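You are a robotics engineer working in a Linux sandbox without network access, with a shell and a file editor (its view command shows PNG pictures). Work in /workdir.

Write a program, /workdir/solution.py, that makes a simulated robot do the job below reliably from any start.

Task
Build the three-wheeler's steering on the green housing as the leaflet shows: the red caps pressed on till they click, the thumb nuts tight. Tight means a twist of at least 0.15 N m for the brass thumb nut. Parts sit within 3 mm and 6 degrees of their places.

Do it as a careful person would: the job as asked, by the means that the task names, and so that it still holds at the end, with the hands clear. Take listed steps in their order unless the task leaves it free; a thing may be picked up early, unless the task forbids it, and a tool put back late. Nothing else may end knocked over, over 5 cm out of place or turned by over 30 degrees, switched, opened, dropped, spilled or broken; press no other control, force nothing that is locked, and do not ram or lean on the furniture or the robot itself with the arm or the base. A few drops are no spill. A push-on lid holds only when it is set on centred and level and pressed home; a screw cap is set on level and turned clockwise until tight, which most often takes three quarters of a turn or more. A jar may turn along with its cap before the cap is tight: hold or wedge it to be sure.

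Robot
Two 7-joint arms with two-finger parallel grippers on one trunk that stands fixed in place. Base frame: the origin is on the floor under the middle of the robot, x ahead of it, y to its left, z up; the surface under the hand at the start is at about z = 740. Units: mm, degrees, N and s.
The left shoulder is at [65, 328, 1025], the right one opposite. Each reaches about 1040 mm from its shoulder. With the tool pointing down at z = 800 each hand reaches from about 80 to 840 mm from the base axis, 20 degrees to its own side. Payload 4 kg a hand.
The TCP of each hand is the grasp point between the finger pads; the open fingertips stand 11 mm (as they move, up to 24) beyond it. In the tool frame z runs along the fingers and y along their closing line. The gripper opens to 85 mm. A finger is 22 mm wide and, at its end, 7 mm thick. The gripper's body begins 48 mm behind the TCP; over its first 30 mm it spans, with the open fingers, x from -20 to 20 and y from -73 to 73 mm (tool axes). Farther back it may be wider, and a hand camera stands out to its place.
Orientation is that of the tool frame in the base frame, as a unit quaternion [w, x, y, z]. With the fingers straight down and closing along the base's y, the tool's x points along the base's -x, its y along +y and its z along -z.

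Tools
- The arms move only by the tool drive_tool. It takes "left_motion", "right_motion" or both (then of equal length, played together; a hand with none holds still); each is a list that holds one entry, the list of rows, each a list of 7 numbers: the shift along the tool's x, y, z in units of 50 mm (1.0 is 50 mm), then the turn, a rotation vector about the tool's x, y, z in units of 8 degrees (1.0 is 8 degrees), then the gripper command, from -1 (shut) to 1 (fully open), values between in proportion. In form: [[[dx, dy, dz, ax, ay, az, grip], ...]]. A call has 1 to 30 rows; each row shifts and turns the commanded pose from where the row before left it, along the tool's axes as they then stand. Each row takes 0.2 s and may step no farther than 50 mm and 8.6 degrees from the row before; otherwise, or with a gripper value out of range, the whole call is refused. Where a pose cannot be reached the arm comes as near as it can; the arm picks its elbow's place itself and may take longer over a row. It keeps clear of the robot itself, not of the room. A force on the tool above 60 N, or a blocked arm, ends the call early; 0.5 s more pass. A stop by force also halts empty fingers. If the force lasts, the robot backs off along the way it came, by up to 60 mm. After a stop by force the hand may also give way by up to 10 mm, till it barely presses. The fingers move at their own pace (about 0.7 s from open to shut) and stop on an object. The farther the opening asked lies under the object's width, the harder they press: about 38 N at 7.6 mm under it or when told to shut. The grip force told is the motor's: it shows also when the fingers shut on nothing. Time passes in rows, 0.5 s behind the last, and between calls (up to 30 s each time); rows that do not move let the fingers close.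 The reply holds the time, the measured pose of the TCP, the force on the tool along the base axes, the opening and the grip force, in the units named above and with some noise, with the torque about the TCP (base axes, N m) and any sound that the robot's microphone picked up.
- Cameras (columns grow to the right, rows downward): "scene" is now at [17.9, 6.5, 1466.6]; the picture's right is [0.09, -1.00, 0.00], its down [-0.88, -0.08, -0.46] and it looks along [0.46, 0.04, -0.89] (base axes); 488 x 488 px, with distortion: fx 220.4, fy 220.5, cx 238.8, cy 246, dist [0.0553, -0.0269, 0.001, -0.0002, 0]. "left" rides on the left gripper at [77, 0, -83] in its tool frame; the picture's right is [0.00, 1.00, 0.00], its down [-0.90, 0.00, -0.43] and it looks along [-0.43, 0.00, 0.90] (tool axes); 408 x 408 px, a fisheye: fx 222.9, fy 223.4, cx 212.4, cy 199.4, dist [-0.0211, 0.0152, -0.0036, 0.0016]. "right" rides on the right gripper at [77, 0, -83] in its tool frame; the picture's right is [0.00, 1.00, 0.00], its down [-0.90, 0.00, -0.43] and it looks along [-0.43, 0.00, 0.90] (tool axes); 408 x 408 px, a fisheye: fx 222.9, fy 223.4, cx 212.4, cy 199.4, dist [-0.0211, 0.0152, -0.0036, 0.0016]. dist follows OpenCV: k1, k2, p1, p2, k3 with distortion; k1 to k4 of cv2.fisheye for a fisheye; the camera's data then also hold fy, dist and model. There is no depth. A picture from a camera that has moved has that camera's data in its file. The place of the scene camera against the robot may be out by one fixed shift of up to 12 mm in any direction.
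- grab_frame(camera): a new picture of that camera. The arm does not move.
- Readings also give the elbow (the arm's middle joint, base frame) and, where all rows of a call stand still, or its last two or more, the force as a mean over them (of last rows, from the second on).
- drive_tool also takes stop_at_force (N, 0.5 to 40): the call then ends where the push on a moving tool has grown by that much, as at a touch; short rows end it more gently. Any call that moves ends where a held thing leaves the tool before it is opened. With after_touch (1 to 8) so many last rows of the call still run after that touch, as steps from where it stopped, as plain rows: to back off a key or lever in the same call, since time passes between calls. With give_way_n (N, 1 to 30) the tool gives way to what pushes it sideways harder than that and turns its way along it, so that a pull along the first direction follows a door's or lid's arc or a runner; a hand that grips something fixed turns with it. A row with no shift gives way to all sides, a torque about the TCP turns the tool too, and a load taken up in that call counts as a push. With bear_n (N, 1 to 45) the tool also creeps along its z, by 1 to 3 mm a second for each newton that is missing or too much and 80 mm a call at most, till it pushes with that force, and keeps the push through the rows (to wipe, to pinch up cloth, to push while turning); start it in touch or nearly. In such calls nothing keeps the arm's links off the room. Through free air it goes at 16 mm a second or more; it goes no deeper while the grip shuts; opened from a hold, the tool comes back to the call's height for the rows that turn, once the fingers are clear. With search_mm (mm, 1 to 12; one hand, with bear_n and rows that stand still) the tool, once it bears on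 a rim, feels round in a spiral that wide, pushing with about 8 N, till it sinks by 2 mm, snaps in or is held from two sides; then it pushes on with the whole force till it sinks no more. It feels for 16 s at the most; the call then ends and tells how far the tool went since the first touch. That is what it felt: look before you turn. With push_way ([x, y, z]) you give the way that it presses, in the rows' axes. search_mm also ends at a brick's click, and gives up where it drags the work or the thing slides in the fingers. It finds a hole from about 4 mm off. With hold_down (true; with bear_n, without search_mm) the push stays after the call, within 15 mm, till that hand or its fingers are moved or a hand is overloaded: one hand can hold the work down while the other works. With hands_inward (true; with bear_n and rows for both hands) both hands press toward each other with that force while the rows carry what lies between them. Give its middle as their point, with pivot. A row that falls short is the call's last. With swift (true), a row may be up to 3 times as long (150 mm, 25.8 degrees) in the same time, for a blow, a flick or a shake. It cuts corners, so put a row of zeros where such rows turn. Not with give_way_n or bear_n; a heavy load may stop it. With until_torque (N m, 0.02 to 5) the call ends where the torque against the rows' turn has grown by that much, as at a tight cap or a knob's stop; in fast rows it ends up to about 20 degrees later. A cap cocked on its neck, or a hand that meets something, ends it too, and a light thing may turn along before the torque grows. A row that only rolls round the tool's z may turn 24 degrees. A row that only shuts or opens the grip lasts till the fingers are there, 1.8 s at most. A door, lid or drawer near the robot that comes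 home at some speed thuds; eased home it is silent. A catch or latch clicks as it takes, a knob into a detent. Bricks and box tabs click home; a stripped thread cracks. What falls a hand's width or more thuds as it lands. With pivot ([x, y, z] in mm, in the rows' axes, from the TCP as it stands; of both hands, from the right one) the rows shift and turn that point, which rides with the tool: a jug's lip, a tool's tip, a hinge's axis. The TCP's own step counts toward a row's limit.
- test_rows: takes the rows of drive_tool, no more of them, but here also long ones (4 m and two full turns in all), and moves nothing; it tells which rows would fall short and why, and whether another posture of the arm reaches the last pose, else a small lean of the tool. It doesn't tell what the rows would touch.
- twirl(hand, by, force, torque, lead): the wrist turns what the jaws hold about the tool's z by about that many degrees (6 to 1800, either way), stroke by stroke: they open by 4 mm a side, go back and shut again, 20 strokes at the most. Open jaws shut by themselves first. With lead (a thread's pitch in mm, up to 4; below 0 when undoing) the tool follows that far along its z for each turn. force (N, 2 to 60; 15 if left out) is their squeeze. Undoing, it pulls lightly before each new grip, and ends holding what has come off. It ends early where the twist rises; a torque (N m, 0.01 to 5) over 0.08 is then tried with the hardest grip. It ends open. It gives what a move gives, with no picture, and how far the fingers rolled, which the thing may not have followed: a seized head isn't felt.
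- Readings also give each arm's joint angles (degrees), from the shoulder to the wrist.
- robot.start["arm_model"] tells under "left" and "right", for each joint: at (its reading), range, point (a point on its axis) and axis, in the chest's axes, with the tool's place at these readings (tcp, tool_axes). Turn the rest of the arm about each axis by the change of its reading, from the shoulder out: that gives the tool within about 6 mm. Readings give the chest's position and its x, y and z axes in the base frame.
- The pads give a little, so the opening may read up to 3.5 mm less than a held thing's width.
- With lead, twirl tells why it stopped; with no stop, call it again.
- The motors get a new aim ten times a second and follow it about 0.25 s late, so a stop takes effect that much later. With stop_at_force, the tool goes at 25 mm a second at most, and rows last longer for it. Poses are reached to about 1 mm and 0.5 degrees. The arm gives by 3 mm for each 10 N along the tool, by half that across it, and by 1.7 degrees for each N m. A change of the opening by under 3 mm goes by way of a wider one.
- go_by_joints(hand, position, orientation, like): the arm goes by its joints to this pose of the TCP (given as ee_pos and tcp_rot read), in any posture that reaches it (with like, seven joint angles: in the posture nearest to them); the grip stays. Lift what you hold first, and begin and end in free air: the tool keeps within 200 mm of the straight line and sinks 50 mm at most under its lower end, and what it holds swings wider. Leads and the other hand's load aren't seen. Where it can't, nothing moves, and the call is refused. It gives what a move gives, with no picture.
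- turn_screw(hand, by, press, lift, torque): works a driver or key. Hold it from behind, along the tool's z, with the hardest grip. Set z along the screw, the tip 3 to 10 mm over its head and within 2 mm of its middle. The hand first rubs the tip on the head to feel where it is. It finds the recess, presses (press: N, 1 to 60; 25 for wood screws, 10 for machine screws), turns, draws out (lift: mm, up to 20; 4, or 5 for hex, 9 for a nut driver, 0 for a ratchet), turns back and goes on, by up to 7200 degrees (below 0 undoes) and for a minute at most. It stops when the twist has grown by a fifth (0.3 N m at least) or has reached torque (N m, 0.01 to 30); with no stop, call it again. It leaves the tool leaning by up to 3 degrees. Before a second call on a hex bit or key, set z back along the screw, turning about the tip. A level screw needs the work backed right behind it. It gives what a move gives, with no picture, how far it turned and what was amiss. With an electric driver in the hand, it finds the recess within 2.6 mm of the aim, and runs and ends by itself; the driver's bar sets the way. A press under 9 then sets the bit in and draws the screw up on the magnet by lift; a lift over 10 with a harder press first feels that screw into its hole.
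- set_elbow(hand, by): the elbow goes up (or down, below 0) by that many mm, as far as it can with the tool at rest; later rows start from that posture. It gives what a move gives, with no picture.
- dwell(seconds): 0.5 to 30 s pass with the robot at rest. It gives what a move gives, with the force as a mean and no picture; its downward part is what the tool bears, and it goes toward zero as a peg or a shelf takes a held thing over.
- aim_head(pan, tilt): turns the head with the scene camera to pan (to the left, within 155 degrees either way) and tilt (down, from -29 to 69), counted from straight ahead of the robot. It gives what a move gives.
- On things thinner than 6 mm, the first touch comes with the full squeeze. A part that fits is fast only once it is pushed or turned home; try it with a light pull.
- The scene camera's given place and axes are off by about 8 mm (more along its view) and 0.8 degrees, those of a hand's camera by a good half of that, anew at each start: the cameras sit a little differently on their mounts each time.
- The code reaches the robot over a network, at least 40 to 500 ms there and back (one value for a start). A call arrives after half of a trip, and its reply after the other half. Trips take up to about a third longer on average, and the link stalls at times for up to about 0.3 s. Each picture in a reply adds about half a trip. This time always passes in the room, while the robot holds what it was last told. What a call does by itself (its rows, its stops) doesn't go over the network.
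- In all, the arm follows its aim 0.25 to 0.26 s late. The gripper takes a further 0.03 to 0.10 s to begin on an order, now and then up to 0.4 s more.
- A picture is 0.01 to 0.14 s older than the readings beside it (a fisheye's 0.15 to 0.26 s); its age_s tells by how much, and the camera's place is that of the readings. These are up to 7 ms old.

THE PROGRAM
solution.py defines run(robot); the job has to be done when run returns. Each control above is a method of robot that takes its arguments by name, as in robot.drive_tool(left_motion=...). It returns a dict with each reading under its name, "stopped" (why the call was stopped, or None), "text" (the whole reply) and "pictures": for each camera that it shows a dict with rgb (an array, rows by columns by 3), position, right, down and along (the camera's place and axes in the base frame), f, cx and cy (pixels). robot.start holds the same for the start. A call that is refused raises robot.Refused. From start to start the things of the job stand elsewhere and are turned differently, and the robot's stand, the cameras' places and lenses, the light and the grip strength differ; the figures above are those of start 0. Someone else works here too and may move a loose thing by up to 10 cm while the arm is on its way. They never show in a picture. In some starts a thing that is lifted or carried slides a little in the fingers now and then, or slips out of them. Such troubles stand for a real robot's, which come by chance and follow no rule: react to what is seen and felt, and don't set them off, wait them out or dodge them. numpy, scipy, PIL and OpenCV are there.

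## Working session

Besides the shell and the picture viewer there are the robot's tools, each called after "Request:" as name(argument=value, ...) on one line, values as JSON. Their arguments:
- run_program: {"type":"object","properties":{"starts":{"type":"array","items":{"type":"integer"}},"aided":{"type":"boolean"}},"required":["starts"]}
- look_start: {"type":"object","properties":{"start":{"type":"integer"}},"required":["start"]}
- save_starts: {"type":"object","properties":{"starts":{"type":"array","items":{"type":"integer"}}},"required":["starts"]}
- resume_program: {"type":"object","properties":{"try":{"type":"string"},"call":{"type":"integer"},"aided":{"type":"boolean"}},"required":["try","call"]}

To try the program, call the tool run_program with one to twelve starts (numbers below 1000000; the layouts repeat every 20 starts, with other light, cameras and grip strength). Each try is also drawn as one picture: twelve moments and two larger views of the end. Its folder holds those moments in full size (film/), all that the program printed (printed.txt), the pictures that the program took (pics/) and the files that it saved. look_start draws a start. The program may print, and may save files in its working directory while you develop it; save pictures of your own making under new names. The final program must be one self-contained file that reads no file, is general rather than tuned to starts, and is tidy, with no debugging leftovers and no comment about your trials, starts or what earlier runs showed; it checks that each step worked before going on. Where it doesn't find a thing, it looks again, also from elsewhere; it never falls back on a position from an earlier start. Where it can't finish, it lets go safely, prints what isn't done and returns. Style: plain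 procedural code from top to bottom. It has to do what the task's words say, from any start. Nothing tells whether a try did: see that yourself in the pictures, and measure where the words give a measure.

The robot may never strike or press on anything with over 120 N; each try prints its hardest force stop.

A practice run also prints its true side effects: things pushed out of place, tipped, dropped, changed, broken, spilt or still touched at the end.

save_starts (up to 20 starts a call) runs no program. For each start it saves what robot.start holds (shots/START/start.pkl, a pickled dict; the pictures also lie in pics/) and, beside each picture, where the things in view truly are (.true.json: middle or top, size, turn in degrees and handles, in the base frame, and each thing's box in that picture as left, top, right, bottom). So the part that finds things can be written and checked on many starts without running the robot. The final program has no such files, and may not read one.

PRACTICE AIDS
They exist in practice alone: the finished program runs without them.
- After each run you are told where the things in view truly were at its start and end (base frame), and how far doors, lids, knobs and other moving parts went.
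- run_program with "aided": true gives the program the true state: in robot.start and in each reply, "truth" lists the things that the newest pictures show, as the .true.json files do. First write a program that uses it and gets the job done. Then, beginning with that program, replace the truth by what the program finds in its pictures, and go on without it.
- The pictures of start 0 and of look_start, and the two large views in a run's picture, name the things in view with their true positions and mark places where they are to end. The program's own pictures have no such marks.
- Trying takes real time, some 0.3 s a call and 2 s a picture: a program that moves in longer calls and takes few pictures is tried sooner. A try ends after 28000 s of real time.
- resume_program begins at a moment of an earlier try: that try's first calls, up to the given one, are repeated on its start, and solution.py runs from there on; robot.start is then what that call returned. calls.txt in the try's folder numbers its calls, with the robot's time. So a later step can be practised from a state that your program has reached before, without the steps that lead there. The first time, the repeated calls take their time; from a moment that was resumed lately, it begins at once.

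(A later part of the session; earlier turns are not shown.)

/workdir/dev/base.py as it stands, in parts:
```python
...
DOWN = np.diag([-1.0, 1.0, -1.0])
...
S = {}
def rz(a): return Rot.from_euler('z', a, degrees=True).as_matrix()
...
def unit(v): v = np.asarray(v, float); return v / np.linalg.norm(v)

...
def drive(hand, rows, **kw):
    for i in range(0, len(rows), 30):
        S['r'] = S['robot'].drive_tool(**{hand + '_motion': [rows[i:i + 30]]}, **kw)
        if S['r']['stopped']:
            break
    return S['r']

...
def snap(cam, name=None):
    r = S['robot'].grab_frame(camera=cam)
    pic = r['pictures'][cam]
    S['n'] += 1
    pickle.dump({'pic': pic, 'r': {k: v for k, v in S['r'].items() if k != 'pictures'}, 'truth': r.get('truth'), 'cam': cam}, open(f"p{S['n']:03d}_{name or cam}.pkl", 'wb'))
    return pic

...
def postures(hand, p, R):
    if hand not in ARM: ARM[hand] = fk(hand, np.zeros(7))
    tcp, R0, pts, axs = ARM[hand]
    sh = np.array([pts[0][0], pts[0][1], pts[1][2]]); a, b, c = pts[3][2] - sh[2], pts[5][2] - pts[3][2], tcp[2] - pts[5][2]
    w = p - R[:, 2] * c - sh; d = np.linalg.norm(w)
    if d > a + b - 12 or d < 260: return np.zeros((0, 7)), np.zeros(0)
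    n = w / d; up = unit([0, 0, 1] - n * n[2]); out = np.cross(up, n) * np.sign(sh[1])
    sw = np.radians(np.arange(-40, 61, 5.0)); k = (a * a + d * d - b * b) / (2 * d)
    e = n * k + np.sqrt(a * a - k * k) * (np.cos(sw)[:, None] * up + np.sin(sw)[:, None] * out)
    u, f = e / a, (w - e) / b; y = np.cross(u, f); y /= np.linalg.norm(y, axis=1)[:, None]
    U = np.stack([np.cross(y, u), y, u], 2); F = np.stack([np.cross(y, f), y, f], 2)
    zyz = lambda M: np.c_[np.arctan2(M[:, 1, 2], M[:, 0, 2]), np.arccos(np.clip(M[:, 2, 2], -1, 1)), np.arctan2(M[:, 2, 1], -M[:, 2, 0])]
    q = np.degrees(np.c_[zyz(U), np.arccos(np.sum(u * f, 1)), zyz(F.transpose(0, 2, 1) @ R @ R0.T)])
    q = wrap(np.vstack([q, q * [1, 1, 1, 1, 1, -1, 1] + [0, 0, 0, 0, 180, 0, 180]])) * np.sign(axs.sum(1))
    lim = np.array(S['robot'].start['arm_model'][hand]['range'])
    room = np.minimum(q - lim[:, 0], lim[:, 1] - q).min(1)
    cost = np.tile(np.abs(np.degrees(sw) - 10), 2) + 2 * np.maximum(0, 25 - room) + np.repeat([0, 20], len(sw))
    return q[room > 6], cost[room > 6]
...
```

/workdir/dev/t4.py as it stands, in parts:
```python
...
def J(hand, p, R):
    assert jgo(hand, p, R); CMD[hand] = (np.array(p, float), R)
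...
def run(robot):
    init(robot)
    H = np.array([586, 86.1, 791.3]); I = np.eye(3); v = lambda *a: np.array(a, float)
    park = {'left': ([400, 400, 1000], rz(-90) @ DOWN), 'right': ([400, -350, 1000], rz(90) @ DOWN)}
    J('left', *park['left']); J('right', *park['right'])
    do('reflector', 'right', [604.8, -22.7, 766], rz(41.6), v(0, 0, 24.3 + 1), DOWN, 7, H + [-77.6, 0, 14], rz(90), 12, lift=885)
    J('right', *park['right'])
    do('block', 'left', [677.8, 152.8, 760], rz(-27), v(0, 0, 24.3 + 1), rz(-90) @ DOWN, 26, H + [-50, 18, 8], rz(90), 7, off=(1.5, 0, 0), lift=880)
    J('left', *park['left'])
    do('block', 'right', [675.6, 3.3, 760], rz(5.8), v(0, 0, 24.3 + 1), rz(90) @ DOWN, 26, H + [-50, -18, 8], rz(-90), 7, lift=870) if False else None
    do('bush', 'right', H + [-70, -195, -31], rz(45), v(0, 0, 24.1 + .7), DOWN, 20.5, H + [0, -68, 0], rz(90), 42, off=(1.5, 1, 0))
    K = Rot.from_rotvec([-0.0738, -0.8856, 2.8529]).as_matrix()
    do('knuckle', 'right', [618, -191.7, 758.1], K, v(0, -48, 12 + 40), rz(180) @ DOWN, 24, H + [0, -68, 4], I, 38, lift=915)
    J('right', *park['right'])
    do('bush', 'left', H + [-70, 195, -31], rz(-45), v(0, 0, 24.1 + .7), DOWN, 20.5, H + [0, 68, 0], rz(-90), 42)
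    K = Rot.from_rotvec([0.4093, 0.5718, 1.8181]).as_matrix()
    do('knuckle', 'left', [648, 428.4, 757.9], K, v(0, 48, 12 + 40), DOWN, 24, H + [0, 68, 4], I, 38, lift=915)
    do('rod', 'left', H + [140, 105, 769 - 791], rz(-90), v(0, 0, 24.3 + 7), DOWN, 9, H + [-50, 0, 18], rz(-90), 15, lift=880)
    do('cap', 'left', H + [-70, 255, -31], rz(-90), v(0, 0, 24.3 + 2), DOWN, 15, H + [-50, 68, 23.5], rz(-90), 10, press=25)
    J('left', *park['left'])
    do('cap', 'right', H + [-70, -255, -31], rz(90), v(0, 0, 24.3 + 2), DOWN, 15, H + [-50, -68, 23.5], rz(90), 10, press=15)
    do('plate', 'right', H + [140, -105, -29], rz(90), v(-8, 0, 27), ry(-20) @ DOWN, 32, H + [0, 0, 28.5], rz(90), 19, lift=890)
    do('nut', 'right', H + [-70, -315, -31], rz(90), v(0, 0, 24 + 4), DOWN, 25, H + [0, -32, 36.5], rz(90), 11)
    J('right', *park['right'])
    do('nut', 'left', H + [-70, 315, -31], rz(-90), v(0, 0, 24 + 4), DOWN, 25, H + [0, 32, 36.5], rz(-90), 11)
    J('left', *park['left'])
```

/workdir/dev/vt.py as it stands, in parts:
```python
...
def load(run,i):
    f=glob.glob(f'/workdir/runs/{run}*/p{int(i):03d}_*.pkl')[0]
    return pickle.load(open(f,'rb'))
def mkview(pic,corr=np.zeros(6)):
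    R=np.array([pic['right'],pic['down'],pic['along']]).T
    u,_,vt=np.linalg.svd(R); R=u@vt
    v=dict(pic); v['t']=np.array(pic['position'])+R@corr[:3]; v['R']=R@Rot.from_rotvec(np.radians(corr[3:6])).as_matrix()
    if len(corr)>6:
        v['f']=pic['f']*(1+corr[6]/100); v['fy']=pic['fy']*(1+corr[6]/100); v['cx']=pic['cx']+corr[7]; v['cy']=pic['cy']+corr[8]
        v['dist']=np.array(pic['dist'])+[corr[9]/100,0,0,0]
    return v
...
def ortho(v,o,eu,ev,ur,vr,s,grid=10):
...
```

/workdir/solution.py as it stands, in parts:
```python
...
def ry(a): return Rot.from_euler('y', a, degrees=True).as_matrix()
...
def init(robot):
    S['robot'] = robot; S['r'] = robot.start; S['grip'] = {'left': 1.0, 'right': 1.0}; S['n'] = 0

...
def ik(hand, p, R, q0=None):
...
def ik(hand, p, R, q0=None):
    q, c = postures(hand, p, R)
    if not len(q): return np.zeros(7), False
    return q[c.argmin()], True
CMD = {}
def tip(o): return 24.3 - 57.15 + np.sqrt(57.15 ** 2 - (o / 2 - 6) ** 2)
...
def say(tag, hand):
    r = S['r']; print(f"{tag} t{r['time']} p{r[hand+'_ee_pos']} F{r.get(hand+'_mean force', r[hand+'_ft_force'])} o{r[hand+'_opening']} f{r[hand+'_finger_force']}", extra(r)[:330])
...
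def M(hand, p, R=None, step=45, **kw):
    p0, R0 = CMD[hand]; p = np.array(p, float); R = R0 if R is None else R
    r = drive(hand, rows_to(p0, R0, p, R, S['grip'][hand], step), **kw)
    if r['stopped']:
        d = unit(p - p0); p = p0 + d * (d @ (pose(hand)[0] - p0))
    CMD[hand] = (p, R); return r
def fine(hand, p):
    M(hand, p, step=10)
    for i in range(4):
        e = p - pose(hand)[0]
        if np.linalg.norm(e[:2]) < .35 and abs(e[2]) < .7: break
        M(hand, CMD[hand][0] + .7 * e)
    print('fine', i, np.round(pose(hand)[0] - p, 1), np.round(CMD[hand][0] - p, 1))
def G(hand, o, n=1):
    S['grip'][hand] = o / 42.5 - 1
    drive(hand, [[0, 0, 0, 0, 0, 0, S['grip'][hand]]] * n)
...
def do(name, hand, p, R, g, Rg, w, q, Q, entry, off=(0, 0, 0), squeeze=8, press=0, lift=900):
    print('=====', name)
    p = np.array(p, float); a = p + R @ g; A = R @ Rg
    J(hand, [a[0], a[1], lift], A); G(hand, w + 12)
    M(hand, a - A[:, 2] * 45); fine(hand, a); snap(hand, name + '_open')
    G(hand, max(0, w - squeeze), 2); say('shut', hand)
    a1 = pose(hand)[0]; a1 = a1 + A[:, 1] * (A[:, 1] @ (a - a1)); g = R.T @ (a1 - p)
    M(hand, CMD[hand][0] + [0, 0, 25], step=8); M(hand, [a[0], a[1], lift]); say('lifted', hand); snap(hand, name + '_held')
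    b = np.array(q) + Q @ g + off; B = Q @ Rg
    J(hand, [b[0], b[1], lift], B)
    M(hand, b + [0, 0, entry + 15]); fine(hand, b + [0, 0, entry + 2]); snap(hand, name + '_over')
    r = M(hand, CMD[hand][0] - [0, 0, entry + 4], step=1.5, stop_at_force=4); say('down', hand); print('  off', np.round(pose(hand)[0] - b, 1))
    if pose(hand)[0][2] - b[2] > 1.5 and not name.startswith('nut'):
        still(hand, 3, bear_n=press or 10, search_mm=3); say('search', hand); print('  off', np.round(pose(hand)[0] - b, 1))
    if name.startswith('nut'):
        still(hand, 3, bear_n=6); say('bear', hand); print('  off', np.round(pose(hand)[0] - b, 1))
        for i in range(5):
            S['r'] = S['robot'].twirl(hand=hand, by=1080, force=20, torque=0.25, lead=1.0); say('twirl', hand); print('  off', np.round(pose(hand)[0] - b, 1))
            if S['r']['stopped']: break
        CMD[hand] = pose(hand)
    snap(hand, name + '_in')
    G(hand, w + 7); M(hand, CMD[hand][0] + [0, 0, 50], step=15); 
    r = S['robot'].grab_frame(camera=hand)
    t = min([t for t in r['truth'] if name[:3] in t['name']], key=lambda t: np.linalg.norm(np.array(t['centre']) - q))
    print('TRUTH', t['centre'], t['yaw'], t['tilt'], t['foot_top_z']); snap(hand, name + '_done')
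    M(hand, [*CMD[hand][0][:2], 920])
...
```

```bash
cd /workdir; grep -v -E '^(jgo|lifted)' runs/006_start6/printed.txt | sed 's/the force on the tool changed by as much as was asked; the commanded pose now lies on the row.s line, as far along as the tool got/TOUCH/' | cut -c1-400
```

```text
===== reflector
fine 3 [ 4.2 -1.9  5.1] [-13.5   7.4 -17.8]
shut t45.8 p[606.4, -22.7, 795.6] F[11.79, -12.92, 29.23] o7.2 f25.1 
refused it found no way there; nothing moved
Traceback (most recent call last):
  File "solution.py", line 200, in run
    do('reflector', 'right', [604.8, -22.7, 766], rz(41.6), v(0, 0, 24.3 + 1), DOWN, 7, H + [-77.6, 0, 14], rz(90), 12, lift=885)
    ~~^^^^^^^^^^^^^^^^^^^^^^^^^^^^^^^^^^^^^^^^^^^^^^^^^^^^^^^^^^^^^^^^^^^^^^^^^^^^^^^^^^^^^^^^^^^^^^^^^^^^^^^^^^^^^^^^^^^^^^^^^^^
  File "solution.py", line 178, in do
    J(hand, [b[0], b[1], lift], B)
    ~^^^^^^^^^^^^^^^^^^^^^^^^^^^^^
  File "solution.py", line 150, in J
    assert jgo(hand, p, R); CMD[hand] = (np.array(p, float), R)
           ~~~^^^^^^^^^^^^
AssertionError
```

```bash
cd /workdir
python3 - <<'E'
s=open('dev/t4.py').read()
s=s.replace("v(0, 0, 24.3 + 1), DOWN, 7, H + [-77.6, 0, 14], rz(90), 12, lift=885)","v(0, 0, 22.7 + 1), rz(90) @ DOWN, 40, H + [-77.6, 0, 14], rz(90), 12, lift=885)")
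open('dev/t4.py','w').write(s)
s=open('dev/base.py').read()
s=s.replace("np.repeat([0, 20], len(sw))","np.repeat([0, 200], len(sw))")
open('dev/base.py','w').write(s)
E
cat dev/base.py dev/t4.py > solution.py
```

```text
(no output)
```

Request:
run_program(starts=[6], aided=true)

```text
start 6: the program crashed; ended at 213 s after 123 calls; force stops 0; side effects: none; picture: runs/007_start6/film.png
truly, at the start (base frame, mm): white nylon bush middle [516.0, 281.0, 762.0], turned -90.0 degrees; pink wheel knuckle middle [636.0, 421.0, 782.0], turned 18.0 degrees; yellow return block middle [676.0, 3.0, 760.0], turned 6.0 degrees; white nylon bush middle [516.0, -109.0, 762.0], turned -90.0 degrees; pink wheel knuckle middle [624.0, -179.0, 782.0], turned 81.0 degrees; yellow return block middle [678.0, 153.0, 760.0], turned -27.0 degrees; silver track rod middle [726.0, 191.0, 772.0], turned -90.0 degrees; blue clamp plate middle [726.0, -19.0, 766.0], turned -90.0 degrees; orange reflector middle [605.0, -23.0, 766.0], turned -138.0 degrees; red push-on cap middle [516.0, 341.0, 766.0], turned 90.0 degrees; brass thumb nut middle [516.0, 401.0, 766.0], turned 90.0 degrees; red push-on cap middle [516.0, -169.0, 766.0], turned 90.0 degrees; brass thumb nut middle [516.0, -229.0, 766.0], turned 90.0 degrees; green steering housing middle [587.0, 86.0, 811.0], turned -90.0 degrees; steering board middle [616.0, 86.0, 776.0], turned -90.0 degrees
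truly, at the end (base frame, mm): white nylon bush middle [585.0, 154.0, 794.0], turned -135.0 degrees; pink wheel knuckle middle [636.0, 421.0, 782.0], turned 18.0 degrees; yellow return block middle [676.0, 3.0, 760.0], turned 6.0 degrees; pink wheel knuckle middle [583.0, -6.0, 807.0], turned -90.0 degrees; yellow return block middle [536.0, 101.0, 801.0], turned 90.0 degrees; silver track rod middle [726.0, 191.0, 772.0], turned -90.0 degrees; blue clamp plate middle [726.0, -19.0, 766.0], turned -90.0 degrees; orange reflector middle [508.0, 86.0, 806.0], turned -90.0 degrees; red push-on cap middle [516.0, 341.0, 766.0], turned 90.0 degrees; brass thumb nut middle [516.0, 401.0, 766.0], turned 90.0 degrees; red push-on cap middle [516.0, -169.0, 766.0], turned 90.0 degrees; brass thumb nut middle [516.0, -229.0, 766.0], turned 90.0 degrees; green steering housing middle [587.0, 86.0, 811.0], turned -90.0 degrees; steering board middle [616.0, 86.0, 776.0], turned -90.0 degrees; steering leaflet middle [878.0, 86.0, 873.0], turned -90.0 degrees; red towel middle [425.0, -659.0, 759.0], its own corners [[329.0, -710.0, 758.0], [354.0, -578.0, 743.0], [364.0, -581.0, 758.0], [449.0, -730.0, 781.0]], 29% lying open
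6  0.1] [-0.07 -0.13 -0.08] [-0. -1. -0.  1.  0. -0.  0.] 145.7 None
fine 1 [-0.3  0.1  0.3] [ 0.5 -0.4  0.1]
shut t152.0 p[619.3, -181.6, 828.9] F[0.62, 0.13, 0.37] o24.0 f22.2 
lifted t154.8 p[618.8, -181.2, 914.4] F[-0.1, 0.3, -1.5] o24.0 f21.8 
jgo right [586. -30. 915.] err [0.3 0.2 0.1] [-0.11 -0.11 -0.11] [ 1.  0.  2. -0. -1. -0.  1.] 162.2 None
fine 1 [-0.2  0.2 -0.3] [ 0.2 -0.2  0.4]
down t171.6 p[586.0, -29.8, 848.2] F[-1.7, -0.2, 1.0] o24.0 f22.1 
  off [-0.2  0.1  0.3]
TRUTH [583.0, -6.0, 807.0] -90.0 2 [756.0, 858.0]
jgo right [ 400 -350 1000] err [ 0.3 -0.3 -0.3] [ 0.16 -0.    0.  ] [ 3.  1.  4. -1.  0. -0.  1.] 179.8 None
===== bush
jgo left [516. 281. 900.] err [-0.5  0.  -0.1] [-0.04 -0.11  0.08] [ 2.  0.  3. -0. -2. -0.  2.] 183.8 None
fine 1 [ 0.   0.  -0.3] [-0.1  0.3 -0.4]
shut t190.6 p[516.1, 281.1, 784.8] F[0.04, 0.1, -0.13] o20.9 f20.1 
lifted t193.6 p[516.0, 280.7, 900.5] F[-0.8, -0.2, 0.6] o20.9 f19.3 
jgo left [586. 154. 900.] err [-0.1 -0.1 -0.1] [-0.    0.16  0.32] [-1.  1. -1. -1.  1.  0. -1.] 196.4 None
fine 3 [ 0.9  0.7 -0.4] [ 0.6  0.3 -0.4]
down t203.8 p[586.8, 154.0, 858.6] F[-0.4, 0.0, -0.4] o20.9 f19.5 stopped in row 4 (left hand): the force on the tool changed by as much as was asked; the commanded pose now lies on the row's line, as far along as the tool got
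  off [ 0.8 -0.  42.8]
search t208.6 p[585.1, 154.3, 816.7] F[-0.98, -0.11, 3.65] o20.9 f19.4 the left tool went since the first touch: [-1.0, 0.2, -41.6] | stopped in row 3 (left hand): it sank and bears again, or is held from two sides; the commanded pose is now the measured one
  off [-0.9  0.3  0.9]
TRUTH [585.0, 154.0, 794.0] -135.0 0 [792.0, 796.0]
===== knuckle
no ik left [639. 426. 915.]
Traceback (most recent call last):
  File "solution.py", line 211, in run
    do('knuckle', 'left', [648, 428.4, 757.9], K, v(0, 48, 12 + 40), DOWN, 24, H + [0, 68, 4], I, 38, lift=915)
    ~~^^^^^^^^^^^^^^^^^^^^^^^^^^^^^^^^^^^^^^^^^^^^^^^^^^^^^^^^^^^^^^^^^^^^^^^^^^^^^^^^^^^^^^^^^^^^^^^^^^^^^^^^^
  File "solution.py", line 172, in do
    J(hand, [a[0], a[1], lift], A); G(hand, w + 12)
    ~^^^^^^^^^^^^^^^^^^^^^^^^^^^^^
  File "solution.py", line 150, in J
    assert jgo(hand, p, R); CMD[hand] = (np.array(p, float), R)
           ~~~^^^^^^^^^^^^
AssertionError
```

```bash
cd /workdir; grep -v -E '^(jgo|lifted|  File|    )' runs/007_start6/printed.txt | sed 's/the force on the tool changed by as much as was asked; the commanded pose now lies on the row.s line, as far along as the tool got/TOUCH/' | cut -c1-400
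```

```text
===== reflector
fine 0 [-0.2  0.2 -0.4] [0. 0. 0.]
shut t35.1 p[604.7, -22.7, 790.1] F[-0.1, -0.07, -0.2] o39.9 f19.1 
fine 1 [-0.2 -0.2  0.5] [0.2 0.2 0. ]
down t47.4 p[508.2, 86.9, 830.0] F[0.7, -0.7, 0.8] o39.9 f19.7 stopped in row 11 (right hand): TOUCH
  off [-0.1  0.8  0.6]
TRUTH [508.0, 87.0, 806.0] -90.0 0 [792.0, 820.0]
===== block
fine 2 [-0.2 -0.1  0. ] [-1.1 -0.3 -0.5]
shut t67.9 p[677.2, 152.7, 785.3] F[0.19, 0.0, 0.33] o26.3 f19.5 
fine 3 [-0.9 -0.9  0.5] [ 0.5 -0.1  0.3]
down t90.8 p[538.7, 103.5, 832.3] F[-0.8, 0.1, 0.0] o26.3 f20.1 stopped in row 4 (left hand): TOUCH
  off [ 0.8 -0.6  7.7]
search t95.4 p[536.0, 101.8, 826.9] F[-0.77, 0.43, 7.09] o26.3 f19.5 the left tool went since the first touch: [-3.0, -1.5, -5.2] | stopped in row 3 (left hand): it sank and bears again, or is held from two sides; the commanded pose is now the measured one
  off [-1.9 -2.3  2.3]
TRUTH [536.0, 101.0, 801.0] 90.0 5 [792.0, 810.0]
===== bush
fine 1 [0.1 0.1 0.5] [0.  0.1 0.8]
shut t123.1 p[516.0, -108.9, 785.4] F[-0.04, -0.15, 0.11] o20.5 f19.7 
fine 0 [0.3 0.  0.2] [0. 0. 0.]
down t132.0 p[587.3, 19.0, 860.1] F[-0.1, -1.0, 0.0] o20.5 f19.0 stopped in row 3 (right hand): TOUCH
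  off [-0.2 -0.1 43.7]
search t137.1 p[586.7, 18.5, 817.7] F[-1.17, -0.64, 3.68] o20.5 f20.0 the right tool went since the first touch: [-1.0, -0.6, -42.7] | stopped in row 3 (right hand): it sank and bears again, or is held from two sides; the commanded pose is now the measured one
  off [-0.8 -0.6  1.3]
TRUTH [587.0, 19.0, 794.0] -46.0 0 [792.0, 796.0]
===== knuckle
fine 1 [-0.3  0.1  0.3] [ 0.5 -0.4  0.1]
shut t152.0 p[619.3, -181.6, 828.9] F[0.62, 0.13, 0.37] o24.0 f22.2 
fine 1 [-0.2  0.2 -0.3] [ 0.2 -0.2  0.4]
down t171.6 p[586.0, -29.8, 848.2] F[-1.7, -0.2, 1.0] o24.0 f22.1 
  off [-0.2  0.1  0.3]
TRUTH [583.0, -6.0, 807.0] -90.0 2 [756.0, 858.0]
===== bush
fine 1 [ 0.   0.  -0.3] [-0.1  0.3 -0.4]
shut t190.6 p[516.1, 281.1, 784.8] F[0.04, 0.1, -0.13] o20.9 f20.1 
fine 3 [ 0.9  0.7 -0.4] [ 0.6  0.3 -0.4]
down t203.8 p[586.8, 154.0, 858.6] F[-0.4, 0.0, -0.4] o20.9 f19.5 stopped in row 4 (left hand): TOUCH
  off [ 0.8 -0.  42.8]
search t208.6 p[585.1, 154.3, 816.7] F[-0.98, -0.11, 3.65] o20.9 f19.4 the left tool went since the first touch: [-1.0, 0.2, -41.6] | stopped in row 3 (left hand): it sank and bears again, or is held from two sides; the commanded pose is now the measured one
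  off [-0.9  0.3  0.9]
TRUTH [585.0, 154.0, 794.0] -135.0 0 [792.0, 796.0]
===== knuckle
no ik left [639. 426. 915.]
Traceback (most recent call last):
AssertionError
```

```bash
cd /workdir && python3 - <<'E'
s=open('dev/t4.py').read()
a=s.index("    J('left', *park['left']); J('right'"); b=s.index("    K = Rot.from_rotvec([0.4093")
s=s[:a]+"    print('arm_model' in robot.start)\n"+s[b:]
s=s.replace("v(0, 48, 12 + 40), DOWN","v(0, 48, 12 + 40), rz(180) @ DOWN").replace("791.3]","792]").replace("-31]","-32]").replace("-29]","-30]").replace("769 - 791","769 - 792")
open('dev/t5.py','w').write(s)
E
cat dev/base.py dev/t5.py > solution.py; tail -2 runs/007_start6/calls.txt
```

```text
122 211.9 s grab_frame
123 213.1 s drive_tool
```

Request:
resume_program(try="runs/007_start6", call=123, aided=true)

```text
start 6: the program crashed; ended at 213 s after 0 calls; force stops 0; side effects: none; picture: runs/008_start6/film.png
truly, at the start (base frame, mm): white nylon bush middle [516.0, 281.0, 762.0], turned -90.0 degrees; pink wheel knuckle middle [636.0, 421.0, 782.0], turned 18.0 degrees; yellow return block middle [676.0, 3.0, 760.0], turned 6.0 degrees; white nylon bush middle [516.0, -109.0, 762.0], turned -90.0 degrees; pink wheel knuckle middle [624.0, -179.0, 782.0], turned 81.0 degrees; yellow return block middle [678.0, 153.0, 760.0], turned -27.0 degrees; silver track rod middle [726.0, 191.0, 772.0], turned -90.0 degrees; blue clamp plate middle [726.0, -19.0, 766.0], turned -90.0 degrees; orange reflector middle [605.0, -23.0, 766.0], turned -138.0 degrees; red push-on cap middle [516.0, 341.0, 766.0], turned 90.0 degrees; brass thumb nut middle [516.0, 401.0, 766.0], turned 90.0 degrees; red push-on cap middle [516.0, -169.0, 766.0], turned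 90.0 degrees; brass thumb nut middle [516.0, -229.0, 766.0], turned 90.0 degrees; green steering housing middle [587.0, 86.0, 811.0], turned -90.0 degrees; steering board middle [616.0, 86.0, 776.0], turned -90.0 degrees
truly, at the end (base frame, mm): white nylon bush middle [585.0, 154.0, 794.0], turned -135.0 degrees; pink wheel knuckle middle [636.0, 421.0, 782.0], turned 18.0 degrees; yellow return block middle [676.0, 3.0, 760.0], turned 6.0 degrees; white nylon bush middle [586.0, 19.0, 794.0], turned -46.0 degrees; pink wheel knuckle middle [583.0, -6.0, 807.0], turned -90.0 degrees; yellow return block middle [536.0, 101.0, 801.0], turned 90.0 degrees; silver track rod middle [726.0, 191.0, 772.0], turned -90.0 degrees; blue clamp plate middle [726.0, -19.0, 766.0], turned -90.0 degrees; orange reflector middle [508.0, 86.0, 806.0], turned -90.0 degrees; brass thumb nut middle [516.0, 401.0, 766.0], turned 90.0 degrees; red push-on cap middle [516.0, -169.0, 766.0], turned 90.0 degrees; brass thumb nut middle [516.0, -229.0, 766.0], turned 90.0 degrees; green steering housing middle [587.0, 86.0, 811.0], turned -90.0 degrees; steering board middle [616.0, 86.0, 776.0], turned -90.0 degrees; steering leaflet middle [878.0, 86.0, 873.0], turned -90.0 degrees; red towel middle [425.0, -659.0, 759.0], its own corners [[329.0, -710.0, 758.0], [354.0, -578.0, 743.0], [364.0, -581.0, 758.0], [449.0, -730.0, 781.0]], 29% lying open
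True
===== knuckle
no ik left [639. 426. 915.]
Traceback (most recent call last):
  File "solution.py", line 201, in run
    do('knuckle', 'left', [648, 428.4, 757.9], K, v(0, 48, 12 + 40), rz(180) @ DOWN, 24, H + [0, 68, 4], I, 38, lift=915)
    ~~^^^^^^^^^^^^^^^^^^^^^^^^^^^^^^^^^^^^^^^^^^^^^^^^^^^^^^^^^^^^^^^^^^^^^^^^^^^^^^^^^^^^^^^^^^^^^^^^^^^^^^^^^^^^^^^^^^^
  File "solution.py", line 172, in do
    J(hand, [a[0], a[1], lift], A); G(hand, w + 12)
    ~^^^^^^^^^^^^^^^^^^^^^^^^^^^^^
  File "solution.py", line 150, in J
    assert jgo(hand, p, R); CMD[hand] = (np.array(p, float), R)
           ~~~^^^^^^^^^^^^
AssertionError
```

```bash
cd /workdir; grep -v -E '^(jgo|lifted|  File|    |fine)' runs/008*/printed.txt | sed 's/the force on the tool changed by as much as was asked; the commanded pose now lies on the row.s line, as far along as the tool got/TOUCH/' | cut -c1-450
```

```text
True
===== knuckle
no ik left [639. 426. 915.]
Traceback (most recent call last):
AssertionError
```

```bash
cd /workdir && cat > dev/iktest.py <<'E'
exec(open('solution.py').read())
class Rb: start=pickle.load(open('shots/6/start.pkl','rb'))
init(Rb)
K = Rot.from_rotvec([0.4093, 0.5718, 1.8181]).as_matrix()
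for phi in range(-60,61,10):
  for fl in (0,180):
    Rg=ry(phi)@rz(fl)@DOWN; g=np.array([0,48,12])-Rg[:,2]*40; a=np.array([648, 428.4, 757.9])+K@g
    print(phi,fl,[ (int(q[6]) if ok else None) for q,ok in (ik('left',a,K@Rg),ik('left',a-(K@Rg)[:,2]*45,K@Rg),ik('left',np.r_[a[:2],905],K@Rg),ik('left',g+[586,154,796],Rg))])
E
python3 dev/iktest.py | grep -v None
```

```text
(no output)
```

```bash
cd /workdir && python3 - <<'E'
s=open('dev/t5.py').read()
s=s.replace("""    p = np.array(p, float); a = p + R @ g; A = R @ Rg
    J(hand, [a[0], a[1], lift], A); G(hand, w + 12)
    M(hand, a - A[:, 2] * 45); fine(hand, a); snap(hand, name + '_open')
""","""    p = np.array(p, float); a = p + R @ g; A = R @ Rg
    if name == 'knuckle':
        c = p + R @ [0, 48, 12]; ax = R[:, 1]; up = unit([0, 0, 1] - ax * ax[2]); bot = c - 38 * up; ah = unit(ax * [1, 1, 0])
        def at(gam):
            T = Rot.from_rotvec(np.cross(up, ax) * np.radians(gam)).as_matrix()
            return bot + ah * 12 * np.radians(gam) + T @ (p - bot), T @ R
        end = 45; path = []
        p1, R1 = at(end); A = R1 @ Rg; d = 22
        for gam in np.linspace(0, end, 12):
            pp, RR = at(gam); m = np.radians(end - gam); far, near = 12 + 3, (12 + d * np.sin(m)) / np.cos(m) + 3
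            path.append((pp + RR @ [0, 48, 50] + R1[:, 1] * (near - far) / 2 + A[:, 2] * (d - tip(far + near)), far + near))
        J(hand, [*path[0][0][:2], lift], A); G(hand, path[0][1] + 6); M(hand, path[0][0] - A[:, 2] * 45); fine(hand, path[0][0]); snap(hand, name + '_open')
        rows = [[*(A.T @ (b[0] - a[0]) / 50), 0, 0, 0, b[1] / 42.5 - 1] for a, b in zip(path, path[1:])]
        drive(hand, [[float(x) for x in r] for r in rows]); S['grip'][hand] = rows[-1][-1]; CMD[hand] = (CMD[hand][0] + path[-1][0] - path[0][0], A); say('stood', hand); snap(hand, name + '_stood')
        p, R = p1, R1; a = path[-1][0]
    else:
        J(hand, [a[0], a[1], lift], A); G(hand, w + 12)
        M(hand, a - A[:, 2] * 45); fine(hand, a); snap(hand, name + '_open')
""")
open('dev/t5.py','w').write(s)
E
cat dev/base.py dev/t5.py > solution.py
```

```text
(no output)
```

Request:
resume_program(try="runs/007_start6", call=123, aided=true)

```text
start 6: the program ran to its end; ended at 815 s after 203 calls; force stops 0; side effects: none; picture: runs/009_start6/film.png
truly, at the start (base frame, mm): white nylon bush middle [516.0, 281.0, 762.0], turned -90.0 degrees; pink wheel knuckle middle [636.0, 421.0, 782.0], turned 18.0 degrees; yellow return block middle [676.0, 3.0, 760.0], turned 6.0 degrees; white nylon bush middle [516.0, -109.0, 762.0], turned -90.0 degrees; pink wheel knuckle middle [624.0, -179.0, 782.0], turned 81.0 degrees; yellow return block middle [678.0, 153.0, 760.0], turned -27.0 degrees; silver track rod middle [726.0, 191.0, 772.0], turned -90.0 degrees; blue clamp plate middle [726.0, -19.0, 766.0], turned -90.0 degrees; orange reflector middle [605.0, -23.0, 766.0], turned -138.0 degrees; red push-on cap middle [516.0, 341.0, 766.0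], turned 90.0 degrees; brass thumb nut middle [516.0, 401.0, 766.0], turned 90.0 degrees; red push-on cap middle [516.0, -169.0, 766.0], turned 90.0 degrees; brass thumb nut middle [516.0, -229.0, 766.0], turned 90.0 degrees; green steering housing middle [587.0, 86.0, 811.0], turned -90.0 degrees; steering board middle [616.0, 86.0, 776.0], turned -90.0 degrees
truly, at the end (base frame, mm): pink wheel knuckle middle [583.0, 179.0, 807.0], turned -91.0 degrees; yellow return block middle [676.0, 3.0, 760.0], turned 6.0 degrees; pink wheel knuckle middle [582.0, -6.0, 807.0], turned -90.0 degrees; yellow return block middle [536.0, 105.0, 800.0], turned 89.0 degrees; silver track rod middle [536.0, 87.0, 813.0], turned -91.0 degrees; blue clamp plate middle [587.0, 87.0, 825.0], turned -91.0 degrees; orange reflector middle [509.0, 88.0, 806.0], turned -91.0 degrees; red push-on cap middle [537.0, 156.0, 821.0], turned 90.0 degrees; brass thumb nut middle [586.0, 119.0, 835.0], turned 47.0 degrees; red push-on cap middle [535.0, 18.0, 821.0], turned 90.0 degrees; brass thumb nut middle [586.0, 55.0, 835.0], turned 64.0 degrees; red towel middle [425.0, -659.0, 759.0], its own corners [[329.0, -710.0, 758.0], [354.0, -578.0, 743.0], [364.0, -581.0, 758.0], [449.0, -730.0, 781.0]], 29% lying open; teal t-shirt middle [726.0, -438.0, 775.0], its own corners (two of the hem, then the upper outer ends) [[731.0, -357.0, 742.0], [749.0, -433.0, 741.0], [628.0, -454.0, 741.0], [799.0, -377.0, 743.0]], the middle of its top edge [674.0, -530.0, 742.0], 17% lying open; green steering housing middle [588.0, 87.0, 811.0], turned -90.0 degrees
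9.5, 899.3] F[-0.1, 0.2, -1.0] o23.8 f15.1 
jgo right [586.  55. 900.] err [ 0.1  0.3 -0.7] [0.08 0.24 0.16] [-0.  1.  0. -1. -0.  0.  0.] 395.6 None
fine 3 [-0.1 -0.8  0.3] [0.2 0.1 0.6]
down t403.4 p[585.8, 54.4, 863.0] F[1.2, 0.3, 0.6] o23.8 f14.8 stopped in row 7 (right hand): the force on the tool changed by as much as was asked; the commanded pose now lies on the row's line, as far along as the tool got
  off [-0.2 -0.3  6.1]
bear t404.7 p[586.0, 54.5, 863.0] F[-2.86, -1.56, 5.11] o23.8 f15.0 
  off [ 0.  -0.2  6.1]
twirl t475.6 p[586.1, 53.5, 860.8] F[0.02, -0.14, -0.1] o35.9 f0.1 fingers rolled: 930.0 | strokes: 6
  off [ 0.1 -1.2  3.9]
twirl t548.0 p[586.2, 53.9, 859.5] F[0.09, -0.02, 0.0] o35.9 f0.1 fingers rolled: 920.0 | strokes: 6
  off [ 0.2 -0.8  2.6]
twirl t588.4 p[585.4, 54.6, 858.6] F[0.01, 0.13, 0.09] o35.9 f0.1 fingers rolled: 343.0 | strokes: 4 | stopped: the twist at the wrist rose to the torque asked for
  off [-0.6 -0.1  1.7]
TRUTH [586.0, 54.0, 835.0] 65.0 0 [829.0, 842.0]
jgo right [ 400 -350 1000] err [-0.7 -0.3 -0.3] [ 0.24 -0.24 -0.32] [ 3.  1.  4. -1. -0. -0.  1.] 597.3 None
===== nut
jgo left [516. 401. 900.] err [-0.1 -0.2  0. ] [ 0.    0.   -0.16] [ 1.  0.  1. -0. -1. -0.  1.] 599.3 None
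fine 3 [ 0.1  0.5 -0.4] [ 0.6  0.  -0.2]
shut t608.8 p[516.1, 401.6, 788.7] F[0.16, -0.11, -0.2] o23.8 f15.0 
lifted t611.3 p[515.4, 401.1, 901.5] F[1.1, 0.2, -0.8] o23.8 f14.9 
jgo left [586. 119. 900.] err [ 0.2 -0.2  0.3] [ 0.   -0.16 -0.16] [ 0.  0.  1. -0. -0. -0.  1.] 614.2 None
fine 1 [0.  0.  0.7] [ 0.4 -0.7  0.6]
down t619.3 p[586.5, 118.0, 866.5] F[-0.4, -0.2, 0.6] o23.8 f14.5 stopped in row 6 (left hand): the force on the tool changed by as much as was asked; the commanded pose now lies on the row's line, as far along as the tool got
  off [ 0.5 -0.6  9.3]
bear t620.5 p[586.5, 118.2, 863.2] F[-0.94, 0.4, 3.32] o23.8 f14.7 
  off [ 0.5 -0.4  6. ]
twirl t685.8 p[586.0, 117.3, 860.7] F[-0.05, -0.13, -0.11] o37.2 f0.1 fingers rolled: 1030.0 | strokes: 6
  off [ 0.  -1.3  3.5]
twirl t757.7 p[586.3, 119.0, 858.4] F[0.0, -0.21, 0.08] o37.2 f0.1 fingers rolled: 890.0 | strokes: 6
  off [0.3 0.4 1.2]
twirl t804.9 p[586.5, 119.1, 858.1] F[0.13, -0.07, 0.09] o37.2 f0.0 fingers rolled: 277.0 | strokes: 5 | stopped: the twist at the wrist rose to the torque asked for
  off [0.5 0.5 0.9]
TRUTH [586.0, 119.0, 835.0] 47.0 0 [829.0, 842.0]
jgo left [ 400  400 1000] err [-0.3  0.2  0. ] [ 0.24  0.08 -0.16] [ 4.  1.  5. -1.  0. -0.  1.] 814.6 None
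```

```bash
cd /workdir; grep -v -E '^(jgo|lifted|  File|    |fine)' runs/009*/printed.txt | sed 's/the force on the tool changed by as much as was asked; the commanded pose now lies on the row.s line, as far along as the tool got/TOUCH/' | cut -c1-450
```

```text
True
===== knuckle
stood t225.2 p[574.9, 405.8, 840.0] F[-0.3, -0.7, 0.7] o30.1 f0.1 
shut t227.3 p[574.8, 406.2, 840.1] F[0.08, -0.16, 0.0] o24.1 f24.5 
down t247.6 p[587.6, 201.7, 847.3] F[-0.5, -0.4, 1.5] o24.1 f24.4 
  off [ 0.6 -0.4  0. ]
TRUTH [582.0, 178.0, 807.0] -90.0 2 [756.0, 858.0]
===== rod
shut t264.0 p[726.0, 191.3, 800.6] F[-0.07, -0.16, 0.14] o10.2 f25.0 
down t278.8 p[535.4, 86.1, 840.3] F[1.3, 0.5, 3.0] o10.2 f24.8 
  off [-0.6 -0.2 -1.3]
TRUTH [536.0, 86.0, 812.0] -90.0 1 [795.0, 830.0]
===== cap
shut t294.9 p[515.9, 341.4, 785.9] F[-0.12, 0.04, -0.18] o14.7 f20.2 
down t308.5 p[535.6, 154.4, 840.8] F[-0.1, -0.1, 0.8] o14.7 f20.0 heard: snap | stopped in row 10 (left hand): TOUCH
  off [-0.4  0.  -0.6]
TRUTH [536.0, 154.0, 821.0] 90.0 2 [815.0, 827.0]
===== cap
shut t328.3 p[515.9, -168.5, 786.0] F[0.02, -0.18, -0.35] o14.7 f18.9 
down t341.8 p[536.2, 18.4, 840.7] F[-1.3, -0.6, 2.4] o14.7 f18.6 heard: snap
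  off [ 0.2 -0.1 -0.8]
TRUTH [536.0, 17.0, 821.0] 90.0 2 [815.0, 827.0]
===== plate
shut t357.7 p[725.2, -26.7, 788.9] F[0.11, 0.13, 0.28] o31.9 f21.8 
down t372.9 p[586.8, 78.2, 847.7] F[-0.3, 0.6, 0.0] o31.9 f22.5 stopped in row 16 (right hand): TOUCH
  off [ 0.8 -0.1  0.3]
TRUTH [587.0, 86.0, 825.0] -90.0 0 [821.0, 829.0]
===== nut
shut t389.7 p[516.4, -228.3, 788.4] F[0.19, -0.28, 0.31] o23.8 f14.7 
down t403.4 p[585.8, 54.4, 863.0] F[1.2, 0.3, 0.6] o23.8 f14.8 stopped in row 7 (right hand): TOUCH
  off [-0.2 -0.3  6.1]
bear t404.7 p[586.0, 54.5, 863.0] F[-2.86, -1.56, 5.11] o23.8 f15.0 
  off [ 0.  -0.2  6.1]
twirl t475.6 p[586.1, 53.5, 860.8] F[0.02, -0.14, -0.1] o35.9 f0.1 fingers rolled: 930.0 | strokes: 6
  off [ 0.1 -1.2  3.9]
twirl t548.0 p[586.2, 53.9, 859.5] F[0.09, -0.02, 0.0] o35.9 f0.1 fingers rolled: 920.0 | strokes: 6
  off [ 0.2 -0.8  2.6]
twirl t588.4 p[585.4, 54.6, 858.6] F[0.01, 0.13, 0.09] o35.9 f0.1 fingers rolled: 343.0 | strokes: 4 | stopped: the twist at the wrist rose to the torque asked for
  off [-0.6 -0.1  1.7]
TRUTH [586.0, 54.0, 835.0] 65.0 0 [829.0, 842.0]
===== nut
shut t608.8 p[516.1, 401.6, 788.7] F[0.16, -0.11, -0.2] o23.8 f15.0 
down t619.3 p[586.5, 118.0, 866.5] F[-0.4, -0.2, 0.6] o23.8 f14.5 stopped in row 6 (left hand): TOUCH
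  off [ 0.5 -0.6  9.3]
bear t620.5 p[586.5, 118.2, 863.2] F[-0.94, 0.4, 3.32] o23.8 f14.7 
  off [ 0.5 -0.4  6. ]
twirl t685.8 p[586.0, 117.3, 860.7] F[-0.05, -0.13, -0.11] o37.2 f0.1 fingers rolled: 1030.0 | strokes: 6
  off [ 0.  -1.3  3.5]
twirl t757.7 p[586.3, 119.0, 858.4] F[0.0, -0.21, 0.08] o37.2 f0.1 fingers rolled: 890.0 | strokes: 6
  off [0.3 0.4 1.2]
twirl t804.9 p[586.5, 119.1, 858.1] F[0.13, -0.07, 0.09] o37.2 f0.0 fingers rolled: 277.0 | strokes: 5 | stopped: the twist at the wrist rose to the torque asked for
  off [0.5 0.5 0.9]
TRUTH [586.0, 119.0, 835.0] 47.0 0 [829.0, 842.0]
```

```bash
cd /workdir
python3 - <<'E'
import pickle,numpy as np,cv2,glob
fs=sorted(glob.glob('runs/007*/p*_over.pkl'))[:4]+sorted(glob.glob('runs/009*/p*_over.pkl'))
fs=[fs[i] for i in (0,1,2,3,4,5,6,8,9)]+sorted(glob.glob('runs/009*/p*_done.pkl'))[:2]+sorted(glob.glob('runs/009*/p*_done.pkl'))[-1:]
ims=[(255*(pickle.load(open(f,'rb'))['pic']['rgb'][110:330,80:345][::-1,::-1,::-1]/255.)**.8).astype(np.uint8) for f in fs]
cv2.imwrite('pics/m.png',cv2.resize(np.vstack([np.hstack(ims[i:i+4]) for i in (0,4,8)]),None,fx=1.5,fy=1.5,interpolation=cv2.INTER_CUBIC))
E
```

```text
(no output)
```

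View /workdir/pics/m.png

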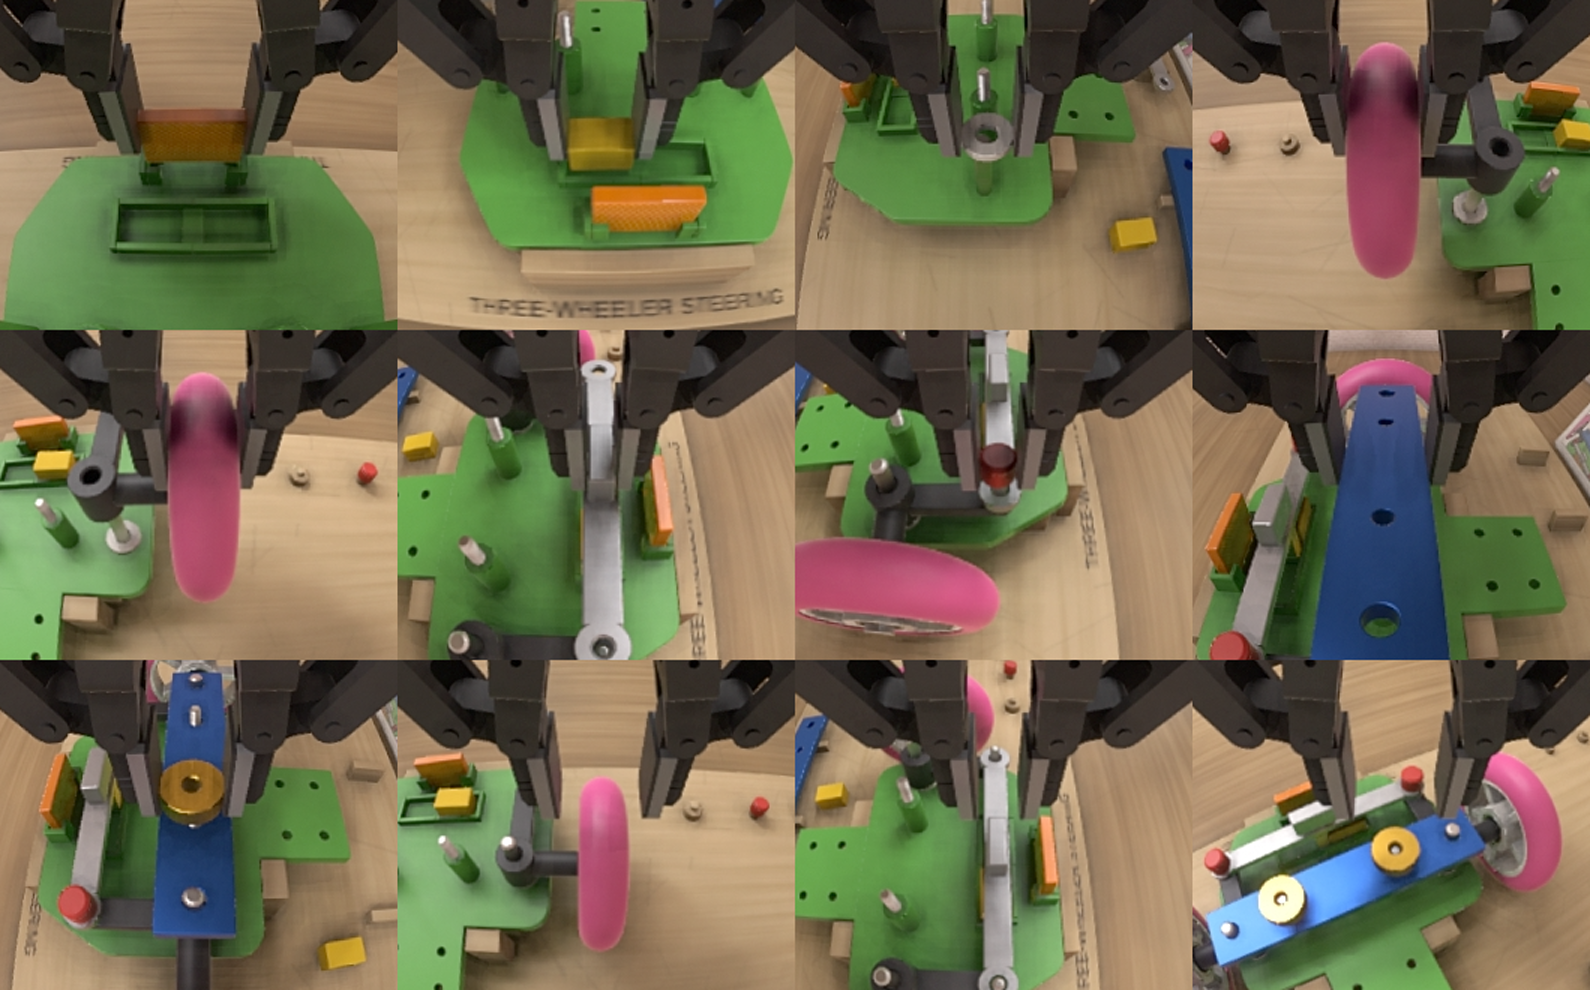

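```bash
cd /workdir && cat > dev/room.py <<'E'
import sys; sys.path.insert(0,'dev')
import vt
from vt import *
def proj(v,P):
    c=(P-v['t'])@v['R']; x,y=c[...,0]/c[...,2],c[...,1]/c[...,2]; r2=np.minimum(x*x+y*y,2.6); k=v['dist']; s=1+k[0]*r2+k[1]*r2*r2
    return np.stack([v['cx']+v['f']*s*x,v['cy']+v['fy']*s*y],-1)
vt.project=proj
rows=[]
for s,h in ((0,(636,136)),(9,(586,-64)),(1,(686,36))):
    v=mkview(pickle.load(open(f'shots/{s}/start.pkl','rb'))['pictures']['scene'])
    rows.append(np.vstack([ortho(v,[*h,740],[0,-1,0],[1,0,0],(-800,800),(-500,600),1/3,100),ortho(v,[*h,0],[0,-1,0],[1,0,0],(-1000,600),(-1100,200),1/3,100)]))
cv2.imwrite('pics/m.png',np.hstack(rows))
E
python3 dev/room.py
```

```text
(no output)
```

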